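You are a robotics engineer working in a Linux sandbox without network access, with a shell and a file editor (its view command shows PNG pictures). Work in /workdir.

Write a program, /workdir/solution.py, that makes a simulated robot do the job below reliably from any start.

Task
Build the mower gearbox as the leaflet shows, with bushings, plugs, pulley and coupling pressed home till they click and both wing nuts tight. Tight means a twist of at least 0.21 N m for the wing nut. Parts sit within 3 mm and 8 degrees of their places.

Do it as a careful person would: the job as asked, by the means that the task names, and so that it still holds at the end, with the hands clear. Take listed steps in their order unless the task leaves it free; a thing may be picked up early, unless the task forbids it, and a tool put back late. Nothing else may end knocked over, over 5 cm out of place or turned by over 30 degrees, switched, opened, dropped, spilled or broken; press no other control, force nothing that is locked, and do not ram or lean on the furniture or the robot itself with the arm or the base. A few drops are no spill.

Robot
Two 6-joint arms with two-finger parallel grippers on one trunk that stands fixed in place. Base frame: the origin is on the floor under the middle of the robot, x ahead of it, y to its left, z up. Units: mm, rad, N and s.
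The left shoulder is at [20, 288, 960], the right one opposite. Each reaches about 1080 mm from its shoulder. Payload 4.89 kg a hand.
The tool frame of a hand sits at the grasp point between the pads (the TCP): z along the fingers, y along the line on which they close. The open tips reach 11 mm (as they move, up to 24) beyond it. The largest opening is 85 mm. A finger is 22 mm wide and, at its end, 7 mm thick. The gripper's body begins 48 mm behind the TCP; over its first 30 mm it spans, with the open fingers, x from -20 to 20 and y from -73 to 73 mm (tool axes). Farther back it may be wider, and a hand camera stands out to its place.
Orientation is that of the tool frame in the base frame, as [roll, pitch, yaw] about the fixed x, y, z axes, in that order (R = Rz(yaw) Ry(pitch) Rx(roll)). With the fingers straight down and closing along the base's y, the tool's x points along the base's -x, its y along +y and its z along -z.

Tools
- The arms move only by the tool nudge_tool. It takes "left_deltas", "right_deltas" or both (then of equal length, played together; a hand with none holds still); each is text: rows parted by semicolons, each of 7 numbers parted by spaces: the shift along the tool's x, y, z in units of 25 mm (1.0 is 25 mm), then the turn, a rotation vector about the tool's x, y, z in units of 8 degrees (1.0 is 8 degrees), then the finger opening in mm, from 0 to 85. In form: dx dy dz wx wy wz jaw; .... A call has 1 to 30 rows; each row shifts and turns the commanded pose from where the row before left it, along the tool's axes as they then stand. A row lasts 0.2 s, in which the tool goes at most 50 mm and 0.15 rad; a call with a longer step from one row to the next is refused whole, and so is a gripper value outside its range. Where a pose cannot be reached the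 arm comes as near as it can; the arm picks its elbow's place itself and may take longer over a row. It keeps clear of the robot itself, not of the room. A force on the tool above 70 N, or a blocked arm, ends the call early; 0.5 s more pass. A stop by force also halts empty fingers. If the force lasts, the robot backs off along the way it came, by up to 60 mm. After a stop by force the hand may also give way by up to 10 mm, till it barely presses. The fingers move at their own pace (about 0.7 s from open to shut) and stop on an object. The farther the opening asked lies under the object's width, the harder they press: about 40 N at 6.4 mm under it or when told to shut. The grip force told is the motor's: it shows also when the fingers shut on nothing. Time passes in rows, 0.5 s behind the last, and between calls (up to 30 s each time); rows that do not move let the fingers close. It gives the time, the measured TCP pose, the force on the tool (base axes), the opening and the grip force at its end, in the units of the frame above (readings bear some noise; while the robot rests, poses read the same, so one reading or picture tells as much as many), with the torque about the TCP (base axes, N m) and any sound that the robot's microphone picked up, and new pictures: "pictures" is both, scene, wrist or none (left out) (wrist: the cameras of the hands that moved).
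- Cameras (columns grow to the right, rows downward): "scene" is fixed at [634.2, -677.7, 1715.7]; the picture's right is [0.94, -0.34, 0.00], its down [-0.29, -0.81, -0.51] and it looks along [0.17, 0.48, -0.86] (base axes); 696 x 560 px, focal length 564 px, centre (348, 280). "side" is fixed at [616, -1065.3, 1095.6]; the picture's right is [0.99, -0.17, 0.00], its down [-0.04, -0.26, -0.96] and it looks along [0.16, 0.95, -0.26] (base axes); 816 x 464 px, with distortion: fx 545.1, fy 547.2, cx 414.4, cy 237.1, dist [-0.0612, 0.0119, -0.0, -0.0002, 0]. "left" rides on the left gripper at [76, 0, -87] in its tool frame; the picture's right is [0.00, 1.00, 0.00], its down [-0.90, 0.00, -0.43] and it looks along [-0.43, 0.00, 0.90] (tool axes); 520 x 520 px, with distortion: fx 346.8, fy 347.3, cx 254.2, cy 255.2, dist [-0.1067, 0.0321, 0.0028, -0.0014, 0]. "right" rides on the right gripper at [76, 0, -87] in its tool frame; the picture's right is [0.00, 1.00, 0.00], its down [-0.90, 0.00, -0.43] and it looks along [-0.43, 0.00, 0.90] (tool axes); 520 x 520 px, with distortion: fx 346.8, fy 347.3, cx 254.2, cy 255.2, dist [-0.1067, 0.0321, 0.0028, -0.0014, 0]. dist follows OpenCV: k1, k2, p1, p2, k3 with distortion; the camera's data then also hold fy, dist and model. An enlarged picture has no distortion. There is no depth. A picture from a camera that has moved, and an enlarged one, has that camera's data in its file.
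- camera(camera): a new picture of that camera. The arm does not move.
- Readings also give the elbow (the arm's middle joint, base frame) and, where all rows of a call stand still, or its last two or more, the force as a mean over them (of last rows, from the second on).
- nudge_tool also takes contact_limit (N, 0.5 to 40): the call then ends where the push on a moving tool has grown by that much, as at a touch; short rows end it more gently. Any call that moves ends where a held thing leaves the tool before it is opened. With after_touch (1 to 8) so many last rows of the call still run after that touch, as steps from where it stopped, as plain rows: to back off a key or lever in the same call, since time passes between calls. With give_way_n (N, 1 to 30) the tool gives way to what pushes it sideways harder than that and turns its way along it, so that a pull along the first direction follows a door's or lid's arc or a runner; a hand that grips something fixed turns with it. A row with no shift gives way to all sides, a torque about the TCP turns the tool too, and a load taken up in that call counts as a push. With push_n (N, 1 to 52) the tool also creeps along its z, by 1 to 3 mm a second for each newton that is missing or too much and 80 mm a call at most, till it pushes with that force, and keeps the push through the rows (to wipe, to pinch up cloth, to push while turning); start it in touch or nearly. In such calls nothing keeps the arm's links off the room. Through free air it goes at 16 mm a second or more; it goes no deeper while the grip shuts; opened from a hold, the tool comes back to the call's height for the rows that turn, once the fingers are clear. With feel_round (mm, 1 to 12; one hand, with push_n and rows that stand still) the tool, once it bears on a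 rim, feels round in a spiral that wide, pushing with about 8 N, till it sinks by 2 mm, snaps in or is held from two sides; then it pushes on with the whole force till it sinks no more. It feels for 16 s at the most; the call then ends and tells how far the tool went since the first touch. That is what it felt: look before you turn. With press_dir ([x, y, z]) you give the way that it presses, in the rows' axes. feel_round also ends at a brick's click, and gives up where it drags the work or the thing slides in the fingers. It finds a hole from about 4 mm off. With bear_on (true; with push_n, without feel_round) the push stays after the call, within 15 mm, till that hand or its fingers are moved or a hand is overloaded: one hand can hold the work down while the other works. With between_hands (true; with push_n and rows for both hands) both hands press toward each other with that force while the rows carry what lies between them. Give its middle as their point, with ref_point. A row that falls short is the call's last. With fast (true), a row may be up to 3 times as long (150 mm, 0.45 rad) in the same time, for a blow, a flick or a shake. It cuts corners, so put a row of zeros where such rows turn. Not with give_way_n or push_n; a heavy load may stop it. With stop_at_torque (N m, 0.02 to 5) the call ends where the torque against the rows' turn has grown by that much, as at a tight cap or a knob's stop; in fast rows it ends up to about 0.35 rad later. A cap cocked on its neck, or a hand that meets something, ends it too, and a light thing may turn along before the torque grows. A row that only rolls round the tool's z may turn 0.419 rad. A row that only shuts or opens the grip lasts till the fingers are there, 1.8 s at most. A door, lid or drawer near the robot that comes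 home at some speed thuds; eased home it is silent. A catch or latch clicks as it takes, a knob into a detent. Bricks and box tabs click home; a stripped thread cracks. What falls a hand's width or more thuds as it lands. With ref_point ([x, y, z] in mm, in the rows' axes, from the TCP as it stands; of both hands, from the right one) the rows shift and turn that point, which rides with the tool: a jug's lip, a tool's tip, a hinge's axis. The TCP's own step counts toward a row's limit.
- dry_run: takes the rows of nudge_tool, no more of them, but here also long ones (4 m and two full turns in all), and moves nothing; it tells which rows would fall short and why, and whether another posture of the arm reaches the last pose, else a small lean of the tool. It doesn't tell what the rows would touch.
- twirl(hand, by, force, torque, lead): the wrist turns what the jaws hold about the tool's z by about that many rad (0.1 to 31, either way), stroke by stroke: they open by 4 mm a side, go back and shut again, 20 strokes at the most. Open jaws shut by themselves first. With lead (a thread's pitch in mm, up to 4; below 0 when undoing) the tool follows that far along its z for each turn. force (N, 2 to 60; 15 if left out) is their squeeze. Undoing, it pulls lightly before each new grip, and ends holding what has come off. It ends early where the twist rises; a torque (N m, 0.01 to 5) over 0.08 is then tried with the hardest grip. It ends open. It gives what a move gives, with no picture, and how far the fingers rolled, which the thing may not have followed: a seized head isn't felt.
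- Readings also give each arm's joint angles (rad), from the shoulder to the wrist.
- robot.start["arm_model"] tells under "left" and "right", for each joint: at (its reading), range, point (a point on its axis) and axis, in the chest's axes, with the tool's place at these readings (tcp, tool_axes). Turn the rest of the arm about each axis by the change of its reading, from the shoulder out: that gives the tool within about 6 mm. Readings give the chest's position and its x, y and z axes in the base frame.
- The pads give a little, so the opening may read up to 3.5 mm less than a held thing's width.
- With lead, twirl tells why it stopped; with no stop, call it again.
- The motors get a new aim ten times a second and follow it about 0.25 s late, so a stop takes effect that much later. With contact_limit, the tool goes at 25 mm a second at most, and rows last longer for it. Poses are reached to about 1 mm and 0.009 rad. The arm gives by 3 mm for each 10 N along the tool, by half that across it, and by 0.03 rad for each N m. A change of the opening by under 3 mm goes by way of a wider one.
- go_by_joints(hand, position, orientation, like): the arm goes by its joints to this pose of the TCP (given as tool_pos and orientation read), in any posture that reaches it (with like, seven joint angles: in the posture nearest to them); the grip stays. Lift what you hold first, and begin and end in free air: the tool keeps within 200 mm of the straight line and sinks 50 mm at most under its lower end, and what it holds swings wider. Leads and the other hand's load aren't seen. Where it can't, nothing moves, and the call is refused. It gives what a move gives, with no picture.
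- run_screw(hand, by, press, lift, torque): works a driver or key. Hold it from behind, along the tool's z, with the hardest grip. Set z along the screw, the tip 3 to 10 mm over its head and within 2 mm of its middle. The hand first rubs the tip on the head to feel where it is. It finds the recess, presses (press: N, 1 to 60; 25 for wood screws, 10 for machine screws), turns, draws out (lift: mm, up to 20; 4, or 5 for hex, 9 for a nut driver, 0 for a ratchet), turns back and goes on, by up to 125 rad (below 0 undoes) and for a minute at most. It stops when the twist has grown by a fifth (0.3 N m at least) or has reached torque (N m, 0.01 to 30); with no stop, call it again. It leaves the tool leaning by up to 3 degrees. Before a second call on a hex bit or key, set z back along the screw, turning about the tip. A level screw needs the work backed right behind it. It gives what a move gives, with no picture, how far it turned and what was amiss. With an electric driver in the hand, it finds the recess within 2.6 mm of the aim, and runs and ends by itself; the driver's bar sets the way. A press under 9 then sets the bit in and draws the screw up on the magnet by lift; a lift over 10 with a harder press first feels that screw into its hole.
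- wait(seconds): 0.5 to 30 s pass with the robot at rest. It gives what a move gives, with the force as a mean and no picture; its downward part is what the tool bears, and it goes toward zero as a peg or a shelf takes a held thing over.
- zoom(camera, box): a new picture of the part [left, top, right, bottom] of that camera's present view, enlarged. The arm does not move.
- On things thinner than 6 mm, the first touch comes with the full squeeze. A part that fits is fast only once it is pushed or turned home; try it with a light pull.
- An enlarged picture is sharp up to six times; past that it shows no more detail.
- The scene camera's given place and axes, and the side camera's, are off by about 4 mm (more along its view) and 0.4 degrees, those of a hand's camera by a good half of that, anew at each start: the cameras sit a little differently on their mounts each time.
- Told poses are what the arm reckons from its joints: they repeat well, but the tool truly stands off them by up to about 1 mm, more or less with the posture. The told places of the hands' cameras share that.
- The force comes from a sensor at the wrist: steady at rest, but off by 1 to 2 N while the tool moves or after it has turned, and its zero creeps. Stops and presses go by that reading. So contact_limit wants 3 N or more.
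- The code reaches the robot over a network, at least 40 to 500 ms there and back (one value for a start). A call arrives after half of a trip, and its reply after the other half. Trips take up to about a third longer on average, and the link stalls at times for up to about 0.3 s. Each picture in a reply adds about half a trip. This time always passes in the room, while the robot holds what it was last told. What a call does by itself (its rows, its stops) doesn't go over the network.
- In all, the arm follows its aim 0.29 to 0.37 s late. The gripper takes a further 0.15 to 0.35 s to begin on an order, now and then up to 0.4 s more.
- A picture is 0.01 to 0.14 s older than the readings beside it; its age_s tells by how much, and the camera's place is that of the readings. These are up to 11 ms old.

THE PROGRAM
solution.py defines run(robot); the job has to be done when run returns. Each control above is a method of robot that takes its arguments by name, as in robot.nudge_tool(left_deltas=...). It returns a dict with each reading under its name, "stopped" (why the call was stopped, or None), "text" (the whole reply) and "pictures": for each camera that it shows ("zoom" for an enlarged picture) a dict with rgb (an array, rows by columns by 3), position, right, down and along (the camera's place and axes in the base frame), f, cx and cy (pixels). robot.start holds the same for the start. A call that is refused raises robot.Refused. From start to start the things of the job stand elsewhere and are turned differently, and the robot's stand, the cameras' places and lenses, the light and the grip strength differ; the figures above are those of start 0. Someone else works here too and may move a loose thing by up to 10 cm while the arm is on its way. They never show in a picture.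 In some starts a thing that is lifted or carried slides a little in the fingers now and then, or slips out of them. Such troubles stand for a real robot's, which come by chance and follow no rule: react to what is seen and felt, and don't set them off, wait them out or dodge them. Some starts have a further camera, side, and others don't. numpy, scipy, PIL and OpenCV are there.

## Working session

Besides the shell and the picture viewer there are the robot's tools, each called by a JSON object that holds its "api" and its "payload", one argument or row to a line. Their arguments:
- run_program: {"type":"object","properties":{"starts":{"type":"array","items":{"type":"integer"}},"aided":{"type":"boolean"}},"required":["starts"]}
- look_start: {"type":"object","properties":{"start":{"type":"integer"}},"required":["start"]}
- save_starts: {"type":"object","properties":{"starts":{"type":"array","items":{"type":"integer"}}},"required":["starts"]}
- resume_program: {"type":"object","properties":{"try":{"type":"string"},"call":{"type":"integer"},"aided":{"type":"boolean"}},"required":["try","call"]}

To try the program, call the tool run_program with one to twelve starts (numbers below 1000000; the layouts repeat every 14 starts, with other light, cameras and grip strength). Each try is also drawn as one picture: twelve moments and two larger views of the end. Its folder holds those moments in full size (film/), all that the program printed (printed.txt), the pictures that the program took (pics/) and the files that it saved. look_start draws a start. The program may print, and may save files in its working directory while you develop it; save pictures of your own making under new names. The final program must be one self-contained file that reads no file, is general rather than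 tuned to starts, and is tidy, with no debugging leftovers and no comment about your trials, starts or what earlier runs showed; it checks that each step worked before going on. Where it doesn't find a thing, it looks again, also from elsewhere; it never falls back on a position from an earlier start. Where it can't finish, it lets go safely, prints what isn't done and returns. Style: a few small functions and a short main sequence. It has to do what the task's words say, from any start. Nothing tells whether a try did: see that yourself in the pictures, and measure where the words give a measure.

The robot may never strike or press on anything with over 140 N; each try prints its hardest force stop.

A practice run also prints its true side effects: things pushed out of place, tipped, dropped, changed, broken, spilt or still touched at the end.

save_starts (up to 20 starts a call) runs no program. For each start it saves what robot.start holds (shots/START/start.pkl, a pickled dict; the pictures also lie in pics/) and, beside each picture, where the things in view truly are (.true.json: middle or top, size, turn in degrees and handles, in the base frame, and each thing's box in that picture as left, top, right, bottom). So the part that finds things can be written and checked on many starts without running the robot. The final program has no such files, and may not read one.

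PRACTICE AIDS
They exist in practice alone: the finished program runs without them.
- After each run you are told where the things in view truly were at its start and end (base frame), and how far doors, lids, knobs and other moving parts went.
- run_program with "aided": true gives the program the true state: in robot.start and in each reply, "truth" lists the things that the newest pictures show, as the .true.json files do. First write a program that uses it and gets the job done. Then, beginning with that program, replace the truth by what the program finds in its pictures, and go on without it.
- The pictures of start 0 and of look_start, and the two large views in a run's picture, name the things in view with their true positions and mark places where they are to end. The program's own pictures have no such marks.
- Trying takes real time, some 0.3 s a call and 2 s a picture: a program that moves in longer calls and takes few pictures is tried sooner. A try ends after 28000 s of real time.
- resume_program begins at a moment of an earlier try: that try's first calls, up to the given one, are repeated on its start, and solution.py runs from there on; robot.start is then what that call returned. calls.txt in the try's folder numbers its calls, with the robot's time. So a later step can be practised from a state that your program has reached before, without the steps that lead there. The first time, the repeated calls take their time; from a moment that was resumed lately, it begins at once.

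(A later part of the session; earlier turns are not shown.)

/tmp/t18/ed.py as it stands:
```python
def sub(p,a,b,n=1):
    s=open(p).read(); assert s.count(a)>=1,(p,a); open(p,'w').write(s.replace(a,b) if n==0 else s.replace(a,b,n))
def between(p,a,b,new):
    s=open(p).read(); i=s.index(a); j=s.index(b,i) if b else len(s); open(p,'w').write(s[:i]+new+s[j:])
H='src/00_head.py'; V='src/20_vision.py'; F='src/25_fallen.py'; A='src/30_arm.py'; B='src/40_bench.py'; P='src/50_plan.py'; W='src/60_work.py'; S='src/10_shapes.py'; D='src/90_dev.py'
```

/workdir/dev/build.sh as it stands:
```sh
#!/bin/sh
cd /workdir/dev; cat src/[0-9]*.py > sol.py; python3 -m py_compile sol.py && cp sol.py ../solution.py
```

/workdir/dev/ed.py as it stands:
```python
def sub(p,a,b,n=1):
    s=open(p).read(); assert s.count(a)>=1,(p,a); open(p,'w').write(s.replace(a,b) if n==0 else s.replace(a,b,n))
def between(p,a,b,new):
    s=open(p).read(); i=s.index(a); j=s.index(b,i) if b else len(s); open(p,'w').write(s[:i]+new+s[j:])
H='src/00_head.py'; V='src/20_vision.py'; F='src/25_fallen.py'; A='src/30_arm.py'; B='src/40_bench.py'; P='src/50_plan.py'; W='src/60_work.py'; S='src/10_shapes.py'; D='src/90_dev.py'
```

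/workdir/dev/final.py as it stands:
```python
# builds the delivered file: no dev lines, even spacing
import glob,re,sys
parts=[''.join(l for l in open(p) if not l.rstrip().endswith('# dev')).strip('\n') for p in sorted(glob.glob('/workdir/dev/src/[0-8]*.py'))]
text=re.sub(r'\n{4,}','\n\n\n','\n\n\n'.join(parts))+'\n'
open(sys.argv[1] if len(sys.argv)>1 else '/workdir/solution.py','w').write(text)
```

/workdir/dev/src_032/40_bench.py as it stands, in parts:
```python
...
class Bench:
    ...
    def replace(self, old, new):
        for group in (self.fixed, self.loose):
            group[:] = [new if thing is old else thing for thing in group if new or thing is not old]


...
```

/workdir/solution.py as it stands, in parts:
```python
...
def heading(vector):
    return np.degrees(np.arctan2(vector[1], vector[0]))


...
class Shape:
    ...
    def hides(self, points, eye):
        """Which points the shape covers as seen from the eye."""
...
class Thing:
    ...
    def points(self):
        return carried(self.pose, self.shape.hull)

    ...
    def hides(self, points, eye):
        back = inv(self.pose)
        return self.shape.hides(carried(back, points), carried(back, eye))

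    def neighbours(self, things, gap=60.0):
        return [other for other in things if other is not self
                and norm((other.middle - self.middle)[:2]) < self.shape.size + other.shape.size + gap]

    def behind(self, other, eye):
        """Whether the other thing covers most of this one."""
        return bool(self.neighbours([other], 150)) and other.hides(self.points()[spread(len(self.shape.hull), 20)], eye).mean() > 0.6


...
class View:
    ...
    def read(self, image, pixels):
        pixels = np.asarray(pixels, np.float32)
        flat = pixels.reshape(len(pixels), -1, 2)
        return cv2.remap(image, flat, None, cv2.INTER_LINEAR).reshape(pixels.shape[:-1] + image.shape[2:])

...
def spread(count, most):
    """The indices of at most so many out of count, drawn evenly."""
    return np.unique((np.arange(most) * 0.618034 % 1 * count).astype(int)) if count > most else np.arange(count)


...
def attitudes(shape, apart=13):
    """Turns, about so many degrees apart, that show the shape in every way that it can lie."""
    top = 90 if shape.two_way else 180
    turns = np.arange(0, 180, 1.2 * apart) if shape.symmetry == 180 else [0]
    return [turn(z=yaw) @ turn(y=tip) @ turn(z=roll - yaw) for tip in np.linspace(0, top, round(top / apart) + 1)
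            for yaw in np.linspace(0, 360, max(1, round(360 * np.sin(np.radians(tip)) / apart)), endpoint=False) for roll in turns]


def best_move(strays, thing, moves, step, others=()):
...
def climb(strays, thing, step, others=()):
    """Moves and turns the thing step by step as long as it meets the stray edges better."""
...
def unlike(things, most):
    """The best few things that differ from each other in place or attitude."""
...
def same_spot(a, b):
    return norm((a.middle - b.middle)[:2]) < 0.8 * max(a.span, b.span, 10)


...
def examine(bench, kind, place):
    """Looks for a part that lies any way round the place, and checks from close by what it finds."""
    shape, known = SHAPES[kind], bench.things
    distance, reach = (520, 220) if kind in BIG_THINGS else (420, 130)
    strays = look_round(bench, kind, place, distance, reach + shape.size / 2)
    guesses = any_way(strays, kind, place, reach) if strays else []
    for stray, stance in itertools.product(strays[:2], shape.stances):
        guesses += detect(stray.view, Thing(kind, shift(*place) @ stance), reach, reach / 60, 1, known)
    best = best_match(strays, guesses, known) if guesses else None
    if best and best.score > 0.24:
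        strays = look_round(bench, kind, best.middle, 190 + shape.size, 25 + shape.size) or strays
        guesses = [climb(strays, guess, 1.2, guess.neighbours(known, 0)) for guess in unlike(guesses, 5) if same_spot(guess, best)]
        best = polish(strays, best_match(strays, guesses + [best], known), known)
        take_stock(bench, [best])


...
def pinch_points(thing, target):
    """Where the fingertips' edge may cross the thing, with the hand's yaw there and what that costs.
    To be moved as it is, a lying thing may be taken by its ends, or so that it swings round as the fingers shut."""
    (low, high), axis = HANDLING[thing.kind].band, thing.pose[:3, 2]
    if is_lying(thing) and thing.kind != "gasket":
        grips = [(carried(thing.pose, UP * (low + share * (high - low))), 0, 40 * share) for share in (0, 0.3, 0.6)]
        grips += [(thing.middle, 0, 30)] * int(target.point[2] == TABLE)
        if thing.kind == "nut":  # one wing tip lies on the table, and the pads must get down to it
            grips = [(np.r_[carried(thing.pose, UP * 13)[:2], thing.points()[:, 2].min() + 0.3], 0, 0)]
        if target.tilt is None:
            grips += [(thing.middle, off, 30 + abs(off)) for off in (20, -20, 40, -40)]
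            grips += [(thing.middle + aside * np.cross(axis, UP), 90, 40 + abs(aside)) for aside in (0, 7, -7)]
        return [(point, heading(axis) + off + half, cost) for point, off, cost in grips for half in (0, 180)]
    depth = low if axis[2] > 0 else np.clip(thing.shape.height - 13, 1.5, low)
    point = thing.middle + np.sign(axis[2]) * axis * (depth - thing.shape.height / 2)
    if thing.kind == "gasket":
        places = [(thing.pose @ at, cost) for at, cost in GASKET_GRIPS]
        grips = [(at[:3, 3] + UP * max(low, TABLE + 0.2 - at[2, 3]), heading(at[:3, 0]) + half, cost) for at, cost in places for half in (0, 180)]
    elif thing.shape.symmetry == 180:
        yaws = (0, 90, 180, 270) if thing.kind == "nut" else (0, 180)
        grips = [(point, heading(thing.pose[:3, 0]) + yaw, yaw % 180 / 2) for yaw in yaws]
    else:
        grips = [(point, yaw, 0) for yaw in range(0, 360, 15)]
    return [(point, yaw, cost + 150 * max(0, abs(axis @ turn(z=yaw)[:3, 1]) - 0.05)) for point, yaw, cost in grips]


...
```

```bash
cd /workdir/dev && cat > e_tidy.py <<'EOF'
from ed import *
import glob
def anyfile(a,b):
    for p in sorted(glob.glob('src/[0-9]*.py')):
        s=open(p).read()
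        if a in s:
            open(p,'w').write(s.replace(a,b,1)); print('ok',p); return
    raise SystemExit('missing '+a)
anyfile('''        return bool(self.neighbours([other], 150)) and other.hides(self.points()[spread(len(self.shape.hull), 20)], eye).mean() > 0.6
''','''        if not self.neighbours([other], 150):
            return False
        return other.hides(self.points()[spread(len(self.shape.hull), 20)], eye).mean() > 0.6
''')
anyfile('''            for yaw in np.linspace(0, 360, max(1, round(360 * np.sin(np.radians(tip)) / apart)), endpoint=False) for roll in turns]
''','''            for yaw in np.linspace(0, 360, max(1, round(360 * np.sin(np.radians(tip)) / apart)), endpoint=False)
            for roll in turns]
''')
anyfile('''        guesses = [climb(strays, guess, 1.2, guess.neighbours(known, 0)) for guess in unlike(guesses, 5) if same_spot(guess, best)]
''','''        guesses = [climb(strays, guess, 1.2, guess.neighbours(known, 0))
                   for guess in unlike(guesses, 5) if same_spot(guess, best)]
''')
anyfile('''heading(at[:3, 0]) + half, cost) for at, cost in places for half in (0, 180)]
''','''heading(at[:3, 0]) + half, cost)
                 for at, cost in places for half in (0, 180)]
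''')
EOF
python3 e_tidy.py && python3 final.py && python3 -c "import ast;ast.parse(open('/workdir/solution.py').read())" && awk 'length>130 {print FILENAME": "FNR": "length}' /workdir/solution.py; cp -r src src_041; cp /workdir/solution.py sol_041.py; sed -n 1500,1950p /workdir/solution.py
```

```text
ok src/10_shapes.py
ok src/25_fallen.py
ok src/40_bench.py
ok src/50_plan.py

def round_about(thing, margin):
    return (thing.points()[:, None] + margin * np.vstack([np.eye(3), -np.eye(3)])).reshape(-1, 3)


def look_closely(bench, plan, thing):
    """Takes the open hand over the thing. Returns the thing as it shows from there, or None if it is gone."""
    bench.hover(plan.arm, plan.grip, plan.width + 2 * plan.spare, 40)
    view = plan.arm.look(round_about(thing, 16))
    swing = thing.period / 2 if thing.period <= 90 else np.degrees(6 / max(thing.span, 15))
    slack = STANDING if thing.period < 360 else np.c_[np.diag([5, 5, 0.3, 1, 1, 10]), np.r_[0, 0, 0, 10 * thing.pose[:3, 2]]]
    found = locate(view, thing, 12, swing, slack, thing.neighbours(bench.things))
    if thing.sure and found.score < thing.score:
        return thing
    if found.score < SEEN - 0.05:
        bench.forget(thing)
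        return None
    bench.loose[bench.loose.index(thing)] = found
    return found


def pick(plan):
    """Goes down from over the part, along the pads, and grips it. Returns whether it is held as planned."""
    arm, across = plan.arm, plan.grip[:3, 1]
    on_the_table = headroom(plan.grip, hand_boxes(plan.width, plan.width, 0), NOTHING) < 1
    arm.go(shift(*(arm.pose[2, 3] - plan.grip[2, 3]) * (UP - across[2] * across)) @ plan.grip)
    arm.go(shift(z=-1.2 * on_the_table) @ plan.grip, 5.0, contact_limit=10)
    if arm.pose[2, 3] < plan.grip[2, 3] + 2.5:
        arm.grip(0)
    least = np.ptp(girth(plan.part, plan.grip @ shift(z=tip_depth(plan.width))))
    if arm.jaw == 0 and max(3, min(least, plan.width) - 3.5) < arm.width < plan.width + 3.5:
        arm.hold(plan.part.moved(across * (across @ (arm.pose - plan.grip)[:3, 3])))
        return True
    arm.grip(min(max(plan.width, arm.width) + 2 * plan.spare, 85))
    arm.rise(50)
    return False


def best_guess(view, guesses, moves, doubt=0.0, others=()):
    """Of all these things at all these moves, the one that matches best, less the doubt about each."""
    scores = np.array([scan(view, guess, moves, 0.8, others) for guess in guesses]) - doubt
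    k, m = np.unravel_index(scores.argmax(), scores.shape)
    return guesses[k].moved(moves[m])


def see_held(arm, view, others=(), height_known=False):
    """Measures how the part lies in the fingers; it may have slid along the pads or turned on them.
    Returns whether it shows there."""
    part, across = arm.load, arm.pose[:3, 1]
    pivot, axis, ahead = carried(arm.pose, UP * 18), part.pose[:3, 2], np.cross(across, UP)

    def settle(guess, rise, swing):
        slack = twists(guess, pivot, (1.2 * ahead, 0.7 * across, rise * UP), (swing * across, 0.7 * ahead, 5 * axis))
        return fit([view], guess, slack, 1.5, others)

    moves = grid(1.6, 0.8, (ahead, across)).reshape(-1, 3)
    rolled = best_guess(view, rolls(part), moves, 0.02 * norm(moves, axis=1), others)
    steady = settle(rolled, 0.3, 1.5)
    angles, moves = np.arange(-16, 17, 2), grid((8, 0 if height_known else 16), 0.8, (ahead, UP)).reshape(-1, 3)
    swung = [Thing(part.kind, shift(*pivot) @ turn(*angle * across) @ shift(*-pivot) @ rolled.pose) for angle in angles]
    doubt = 0.008 * np.abs(angles)[:, None] + 0.015 * np.abs(moves @ ahead) + 0.004 * np.abs(moves[:, 2])
    slid = settle(best_guess(view, swung, moves, doubt, others), 0.3 if height_known else 3, 2)
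    found = slid if slid.score > steady.score + 0.04 else steady
    if found.score > 0.2:
        arm.hold(found)
    return found.score > 0.2


def stood_at(part, foot, yaw=None, period=360):
    """The part's pose upright on this foot, turned to the yaw (give or take periods) if one is given."""
    lean = np.cross(part.pose[:3, 2], UP)
    pose = turn(*unit(lean) * tilt(part.pose)) @ shift(*-part.pose[:3, 3]) @ part.pose
    spin = 0 if yaw is None else wrapped(yaw - heading(pose[:3, 0]), period)
    return shift(*foot) @ turn(z=spin) @ pose


def set_down(bench, arm, goal, drop):
    """Puts the held part on the table; the goal is the hand's pose for that."""
    bench.travel(arm, shift(z=14) @ goal)
    see_held(arm, arm.look(round_about(arm.load, 10)))
    if tilt(arm.load.pose) < 25:
        arm.carry(stood_at(arm.load, arm.load.pose[:3, 3]))
    arm.sink(arm.load.points()[:, 2].min() - TABLE - drop, 5, 2.0)
    part = arm.load
    bench.loose.append(part.moved(UP * (TABLE - part.points()[:, 2].min())))
    bench.ghosts.clear()
    arm.let_go()


def empty_hand(bench):
    """Sets down what the hand may still hold, on a free spot, and lifts it clear."""
    arm = bench.busy
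    if arm.held:
        arm.grip(0)
        lean, tops, boxes = yaw_and_lean(arm.pose)[1], bench.tops(), hand_boxes(arm.width, arm.width + 8, 2)
        goals = [goal for spot in free_spots(bench, arm.load)
                 for goal in end_poses(arm.load, arm.pose, lean, Target(spot, 0, None, 0, 0))]
        set_down(bench, arm, max(goals, key=lambda goal: (arm.reaches(goal, 60), min(headroom(goal, boxes, tops), 0))), -1)
    arm.rise(np.clip(TABLE + 180 - arm.pose[2, 3], 0, 60))


def over_top(bench, top, gap, tops):
    """An arm and a pose in which its fingertips, this far apart, rest on the point and have room."""
    arms = sorted(bench.arms, key=lambda arm: arm is not bench.busy)
    for lean, arm, more in itertools.product(range(0, 50, 8), arms, (0, 30, -30, 60, -60, 90, -90, 135, -135, 180)):
        pose = shift(*top) @ down(yaw_and_lean(arm.pose)[0] + more, lean) @ shift(-PAD * (lean > 0), 0, -tip_depth(gap))
        if arm.reaches(pose, 60) and headroom(pose, hand_boxes(gap, gap, 2), tops) > 1.5:
            return arm, pose
    raise Trouble("the fingers find no room there")


def drag_clear(bench, thing):
    """Rolls or slides a part that no grip can take into the open, with the shut fingertips resting on it."""
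    points, tops = thing.points(), bench.tops(thing)
    beside = cKDTree(tops[tops[:, 2] > points[:, 2].min() + 3, :2])

    def room(way):
        return sum(min(beside.query((points + far * way)[:, :2])[0].min(), 25) for far in (6, 15, 30)) - 3 * way[0]

    way = max((turn(z=angle)[:3, 0] for angle in range(0, 360, 15)), key=room)
    top = points[np.argmax(points[:, 2] - 0.2 * norm((points - thing.middle)[:, :2], axis=1))]
    arm, pose = over_top(bench, top, 0, tops)
    bench.hover(arm, pose, 0, 15)
    arm.go(shift(z=-5) @ pose, 1.5, contact_limit=3)
    pose = shift(z=-1.5) @ arm.pose
    arm.send(arm.rows([arm.pose, pose, shift(*30 * way) @ pose], 2.5), contact_limit=15)
    arm.rise(40)
    bench.forget(thing)


def take(bench, thing, seat):
    """Looks at the thing from close by and grips it, to go to the seat or a way station.
    Returns the plan for that, or None if it is not held."""
    plan = plan_for(bench, thing, seat)
    if plan is None:
        drag_clear(bench, thing)
        return None
    try:
        thing = look_closely(bench, plan, thing)
        plan = thing and plan_for(bench, thing, seat)
        if not plan or not is_near(plan.arm.pose, plan.grip, 13, 14):
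            return None
        if pick(plan):
            bench.loose.remove(thing)
            return plan
        bench.forget(thing)
    except Mishap:
        bench.busy.rise(40)
    bench.failed.append(plan.grip)
    return None


def fetch(bench, kind, seat):
    """Gets a part of this kind into a hand that can put it on the seat. Returns the plan for that."""
    for _ in range(14):
        if bench.missing(kind):
            search(bench, kind)
        parts = [thing for thing in bench.loose if thing.kind == kind]
        if not parts:
            raise Trouble(f"no {kind} was found")
        plan = take(bench, min(parts, key=lambda part: norm(part.middle - seat.point)), seat)
        if plan and plan.target is seat:
            return plan
        if plan:
            set_down(bench, plan.arm, plan.goal, plan.drop)
    raise Trouble(f"the {kind} could not be picked up")


# ---------------------------------------------------------------- assembly

# A seat lies so far along the base from its middle (away from the yellow label), so far across, so high.
Step = namedtuple("Step", "kind along across height")
H1, H2, H3, H4 = (hole[0, 3] for hole in HOLES)
COVER = Step("cover", 0, 0, 41.5)
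STEPS = [*(Step("bushing", hole, 0, 16) for hole in (H1, H2, H3, H4)),
         Step("pinion", H1, 0, 16), Step("pin", H2, 0, 16), Step("pin", H3, 0, 16),
         Step("gear", H2, 0, 37), Step("spacer", H3, 0, 37),
         Step("gear", H3, 0, 48),
         Step("spacer", H2, 0, 58), Step("output", H4, 0, 16),
         Step("gasket", 0, 0, 40), COVER,
         Step("nut", 0, -STUD, 75.5), Step("nut", 0, STUD, 75.5),
         Step("plug", H2, 0, 83.5), Step("plug", H3, 0, 83.5), Step("pulley", H1, 0, 79.8), Step("coupling", H4, 0, 79.8)]
SEATED = 3.0
LIGHT_PRESS = 7.0
TIGHT = 0.32  # N m: half as much again as the 0.21 that is asked for


def frame_of(bench, step):
    """The thing whose holes or studs set the step's seat."""
    base = bench.fixtures["base"]
    if COVER not in bench.built or step.kind in ("cover", "nut"):
        return base
    cover = bench.built[COVER]
    return Thing("cover", stood_at(cover, np.r_[cover.pose[:2, 3], TABLE + COVER.height], heading(base.pose[:3, 0])))


def seat_in(frame, step):
    seat = frame.pose @ shift(step.along, step.across)
    seat[2, 3] = TABLE + step.height
    return seat


def height_over_seat(part, step):
    return part.pose[2, 3] - TABLE - step.height


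def wanted_yaw(bench, step, seat):
    """The yaw that the part must have, and its period; a wheel's teeth must fall between its mate's."""
    if step.kind in ("gasket", "cover"):
        return heading(seat[:3, 0]), 180
    if step.kind in ("gear", "output"):
        mate = [thing for thing in bench.fixed if thing.kind in ("pinion", "gear")][-1]
        way = heading(seat[:3, 3] - mate.middle)
        return way + 180 - 18 * (heading(mate.pose[:3, 0]) - way) / 30, 18
    return None, 360


def align(bench, arm, step, height_known=False):
    """Brings the held part down to just over its seat's mouth, looking at both together on the way."""
    frame, mouth = frame_of(bench, step), TABLE + HANDLING[step.kind].mouth
    near = [thing for thing in frame.neighbours(bench.built.values(), 0) if thing.kind != frame.kind]
    for gap in (8, 4.5, 2):
        foot = np.r_[seat_in(frame, step)[:2, 3], min(mouth, TABLE + 75)]
        view = arm.look(np.vstack([round_about(arm.load, 8), square(foot, 28)]))
        if not see_held(arm, view, arm.load.neighbours(bench.fixed, 0), height_known):
            raise Mishap(f"the {step.kind} lies askew in the fingers")
        seen = fit([view], frame, np.diag([0.6, 0.6, 0.02, 0.001, 0.001, 0.1]), 1.5, [arm.load] + near)
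        seat = seat_in(seen, step)
        goal = stood_at(arm.load, np.r_[seat[:2, 3], mouth + gap], *wanted_yaw(bench, step, seat))
        arm.carry(goal)


def insert(bench, plan, step):
    """Lowers the held part into its seat. Where it sticks, each touch lets it centre itself a little;
    then it feels round, and then it is drawn back and aimed anew. Teeth on teeth are turned apart."""
    arm, how = plan.arm, HANDLING[step.kind]
    mouth = how.mouth - step.height
    bench.travel(arm, shift(z=mouth + 14) @ plan.goal)
    align(bench, arm, step)
    for attempt in range(15):
        arm.sink(height_over_seat(arm.load, step) - plan.drop, 7)
        over = height_over_seat(arm.load, step)
        if over < how.high:
            return
        if step.kind in ("gear", "output") and over < 14:
            arm.rise(2.5)
            arm.carry(arm.load.moved(spin=UP * 3.5 * (attempt % 7 + 1) * (-1) ** attempt).pose)
        elif attempt % 5 == 2:
            arm.send([[0] * 6 + [arm.jaw]] * 3, push_n=7, feel_round=3, press_dir=list(-arm.pose[2, :3]))
        elif attempt % 5 == 3:
            at_mouth = abs(over - mouth) < 6
            if at_mouth:
                arm.hold(arm.load.moved(UP * (mouth - 0.5 - over)))
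            arm.rise(mouth + 12 - height_over_seat(arm.load, step))
            align(bench, arm, step, at_mouth)
    raise Mishap(f"the {step.kind} does not go in")


def place(bench, step):
    """Fetches the step's part and leaves it on its seat."""
    how, seat = HANDLING[step.kind], seat_in(frame_of(bench, step), step)
    facings = heading(seat[:3, 0]) + np.array([0, 180]) if step.kind in ("gasket", "cover") else None
    plan = fetch(bench, step.kind, Target(seat[:3, 3], 0, facings, how.low, how.high))
    insert(bench, plan, step)
    bench.built[step] = Thing(step.kind, stood_at(plan.arm.load, seat[:3, 3]))
    plan.arm.let_go()


def see_on_seat(bench, step, view):
    """How high, and turned which way, the step's part shows over its seat in this view."""
    part = bench.built[step]
    others = part.neighbours(bench.fixed, 0)
    part = part.moved(-UP * height_over_seat(part, step))
    period = part.period if part.period < 180 or part.kind == "nut" else 0
    turns = [part.moved(spin=UP * yaw) for yaw in np.arange(-period / 2, period / 2 + 0.1, 3)]
    moves = np.arange(-1.5, HANDLING[step.kind].mouth - step.height + 2, 0.75)[:, None] * UP
    guess = best_guess(view, turns, moves, 0.004 * np.minimum(moves[:, 2], 20), others)
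    found = fit([view], guess, np.diag([0.1, 0.1, 2, 0.2, 0.2, 3]), 1.5, others)
    return found


def inspect(bench, step, within):
    """Whether the step's part shows within this height of its seat; if it does not, other sides are looked from."""
    arm, part = bench.busy, bench.built[step]
    top = carried(part.pose, UP * part.shape.height)
    arm.rise(max(0, top[2] + 42 - arm.pose[2, 3]))
    first = arm.look(np.vstack([part.points() - 4 * UP, part.points() + 14 * UP, square(top, 20)]))
    best = Thing(step.kind, part.pose, 0.0)
    for view in itertools.chain([first], (look_at(bench, top, 200, part.shape.size + 25, yaw) for yaw in (0, 60))):
        seen = see_on_seat(bench, step, view) if view else best
        if seen.score > max(SEEN, best.score - 0.1):
            bench.built[step] = best = seen
            if height_over_seat(seen, step) < within:
                return True
    if not best.score:
        bench.last_seen[step.kind] = bench.built.pop(step).middle
        raise Mishap(f"the {step.kind} is not on its seat")
    return False


def press(bench, step, force):
    """Presses on the step's part with the fingertips, again as long as it gives."""
    part, gap = bench.built[step], HANDLING[step.kind].gap
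    high = height_over_seat(part, step)
    top, tops = carried(part.pose, UP * (part.shape.height - high)), bench.tops()
    arm, pose = over_top(bench, top, gap, tops[norm((tops - top)[:, :2], axis=1) > 26])
    bench.hover(arm, shift(z=high) @ pose, gap, 10)
    arm.go(shift(z=high + 4) @ pose, 5.0, contact_limit=6)
    for _ in range(4):
        before = arm.pose[2, 3]
        arm.go(shift(z=-2 - force / 1.75) @ pose, 2.0, contact_limit=force)
        if not pose[2, 3] + 1.5 < arm.pose[2, 3] < before - 0.5:
            break
    arm.rise(45)


def all_clicked(bench):
    """Whether as many parts have snapped in, less those that have popped out, as are meant to."""
    return bench.sounds["snap"] - bench.sounds["pop"] >= sum(HANDLING[step.kind].press > 0 for step in bench.built)


def press_home(bench, step):
    """Presses the step's part until it clicks, and lightly on each hole's stack while something has popped out."""
    stacks = {other.along: other for other in bench.built if other.kind not in ("pin", "gasket", "cover", "nut")}
    covered = ("gear", "spacer") if COVER in bench.built else ()
    for harder in (1, 1.3, 1.6):
        if HANDLING[step.kind].press:
            press(bench, step, harder * HANDLING[step.kind].press)
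        for other in sorted(stacks.values(), key=lambda other: abs(other.along - step.along)):
            if other.kind not in covered and not all_clicked(bench):
                press(bench, other, harder * LIGHT_PRESS)
        if all_clicked(bench):
            return


def turn_nut(arm, aim):
    """Bears down on the gripped nut, turns it by half a turn or until the twist has grown by the aim, and lets go.
    Returns the angle, and the twist that the letting go took off, as the sensor's zero wanders with the roll."""
    start, zero = arm.bearing(arm.pose)[3], arm.torque[2]
    arm.go(shift(z=-2.5) @ arm.pose)
    if not arm.roll(min(180, arm.posture(arm.pose).roll + 150), 15.1, stop_at_torque=0.2):
        for count in range(12):
            twist = arm.torque[2] - zero
            if twist > aim or count > 3 and twist < 0.15 or arm.posture(arm.pose).roll < -168:
                break
            arm.roll(4, 5)
    angle, twist = start - arm.bearing(arm.pose)[3], arm.torque[2]
    arm.grip(24)
    return angle, twist - arm.torque[2]


def tighten(bench, step):
    """Runs the wing nut down its stud, grip by grip, until it is tight."""
    aim = TIGHT + 0.12
    for stroke in range(26):
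        nut = bench.built[step]
        poses = [shift(*nut.pose[:3, 3] + UP * (3 + tip_depth(14))) @ down(heading(nut.pose[:3, 0]) + half) for half in (0, 180)]
        arm = max(bench.arms, key=lambda arm: arm.posture(poses[0]).spare)
        pose = max(poses, key=lambda pose: (arm.reaches(pose), arm.posture(pose).roll))
        if stroke == 0:
            bench.hover(arm, pose, 24, 26)
        else:
            arm.rise(26)
            arm.roll(arm.bearing(arm.pose)[3] - arm.bearing(pose)[3], 23)
            arm.go(shift(z=26) @ pose)
        arm.go(pose, 12.0)
        arm.grip(0)
        if abs(arm.width - 14) > 3:
            arm.grip(24)
            raise Mishap("the wing nut was not gripped")
        angle, twist = turn_nut(arm, aim)
        foot = nut.pose[:3, 3] - UP * np.clip(height_over_seat(nut, step), 0, angle / 360)
        bench.built[step] = Thing("nut", stood_at(nut, foot, yaw_and_lean(arm.pose)[0]))
        if twist > TIGHT:
            print(f"Wing nut tightened to {twist:.2f} N m.")
            return
        if twist > TIGHT / 2:
            aim = min(aim + 0.04, 2 * TIGHT)
    raise Mishap("the wing nut does not get tight")


def make_fast(bench, step):
    """Tightens or presses the placed part as it needs, and checks it. One that stays high is to be taken again."""
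    if step.kind == "nut":
        if inspect(bench, step, 10):
            tighten(bench, step)
    elif HANDLING[step.kind].press:
        inspect(bench, step, 25)
        press_home(bench, step)
    elif step.kind != "gasket" and not inspect(bench, step, SEATED):
        press(bench, step, LIGHT_PRESS)
    if not inspect(bench, step, SEATED):
        bench.loose.append(bench.built.pop(step))
        raise Mishap(f"the {step.kind} does not go down on its seat")
    bench.built[step] = bench.built[step].moved(-UP * height_over_seat(bench.built[step], step))
    if not all_clicked(bench) and not HANDLING[step.kind].press:
        press_home(bench, step)
    if not all_clicked(bench):
        raise Trouble("a pressed part does not click home")


def note_loss(bench, step, part):
    """A part that has left the fingers right over its seat may well be on it; else it has to be searched for."""
    seat = seat_in(frame_of(bench, step), step)
    bench.ghosts.clear()
    bench.last_seen[part.kind] = part.middle
    if norm((part.pose - seat)[:2, 3]) < 4:
        bench.built[step] = Thing(part.kind, stood_at(part, seat[:3, 3]))


def install(bench, step):
    """Does one step of the leaflet, and does it over where it goes wrong."""
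    for attempt in range(8):
        try:
            if attempt:
                empty_hand(bench)
            if step not in bench.built:
                place(bench, step)
            return make_fast(bench, step)
        except Lost as lost:
            print(f"Trying again: {lost}.")
            note_loss(bench, step, lost.part)
        except Mishap as mishap:
            print(f"Trying again: {mishap}.")
    raise Trouble(f"the {step.kind} could not be seated")


def stand_clear(bench):
    """Leaves the hands empty and away from the table."""
    with contextlib.suppress(Mishap):
        empty_hand(bench)
    bench.travel(bench.busy, bench.busy.home, 85)


def run(robot):
    bench, to_do = Bench(robot), list(STEPS)
    try:
        survey(bench)
        while to_do:
            install(bench, to_do[0])
            del to_do[0]
        print("The gearbox is built.")
    except (Trouble, robot.Refused) as trouble:
        print(f"Stopped: {trouble}. Not done: {', '.join(step.kind for step in to_do)}.")
    finally:
        with contextlib.suppress(Trouble, robot.Refused):
            stand_clear(bench)
```

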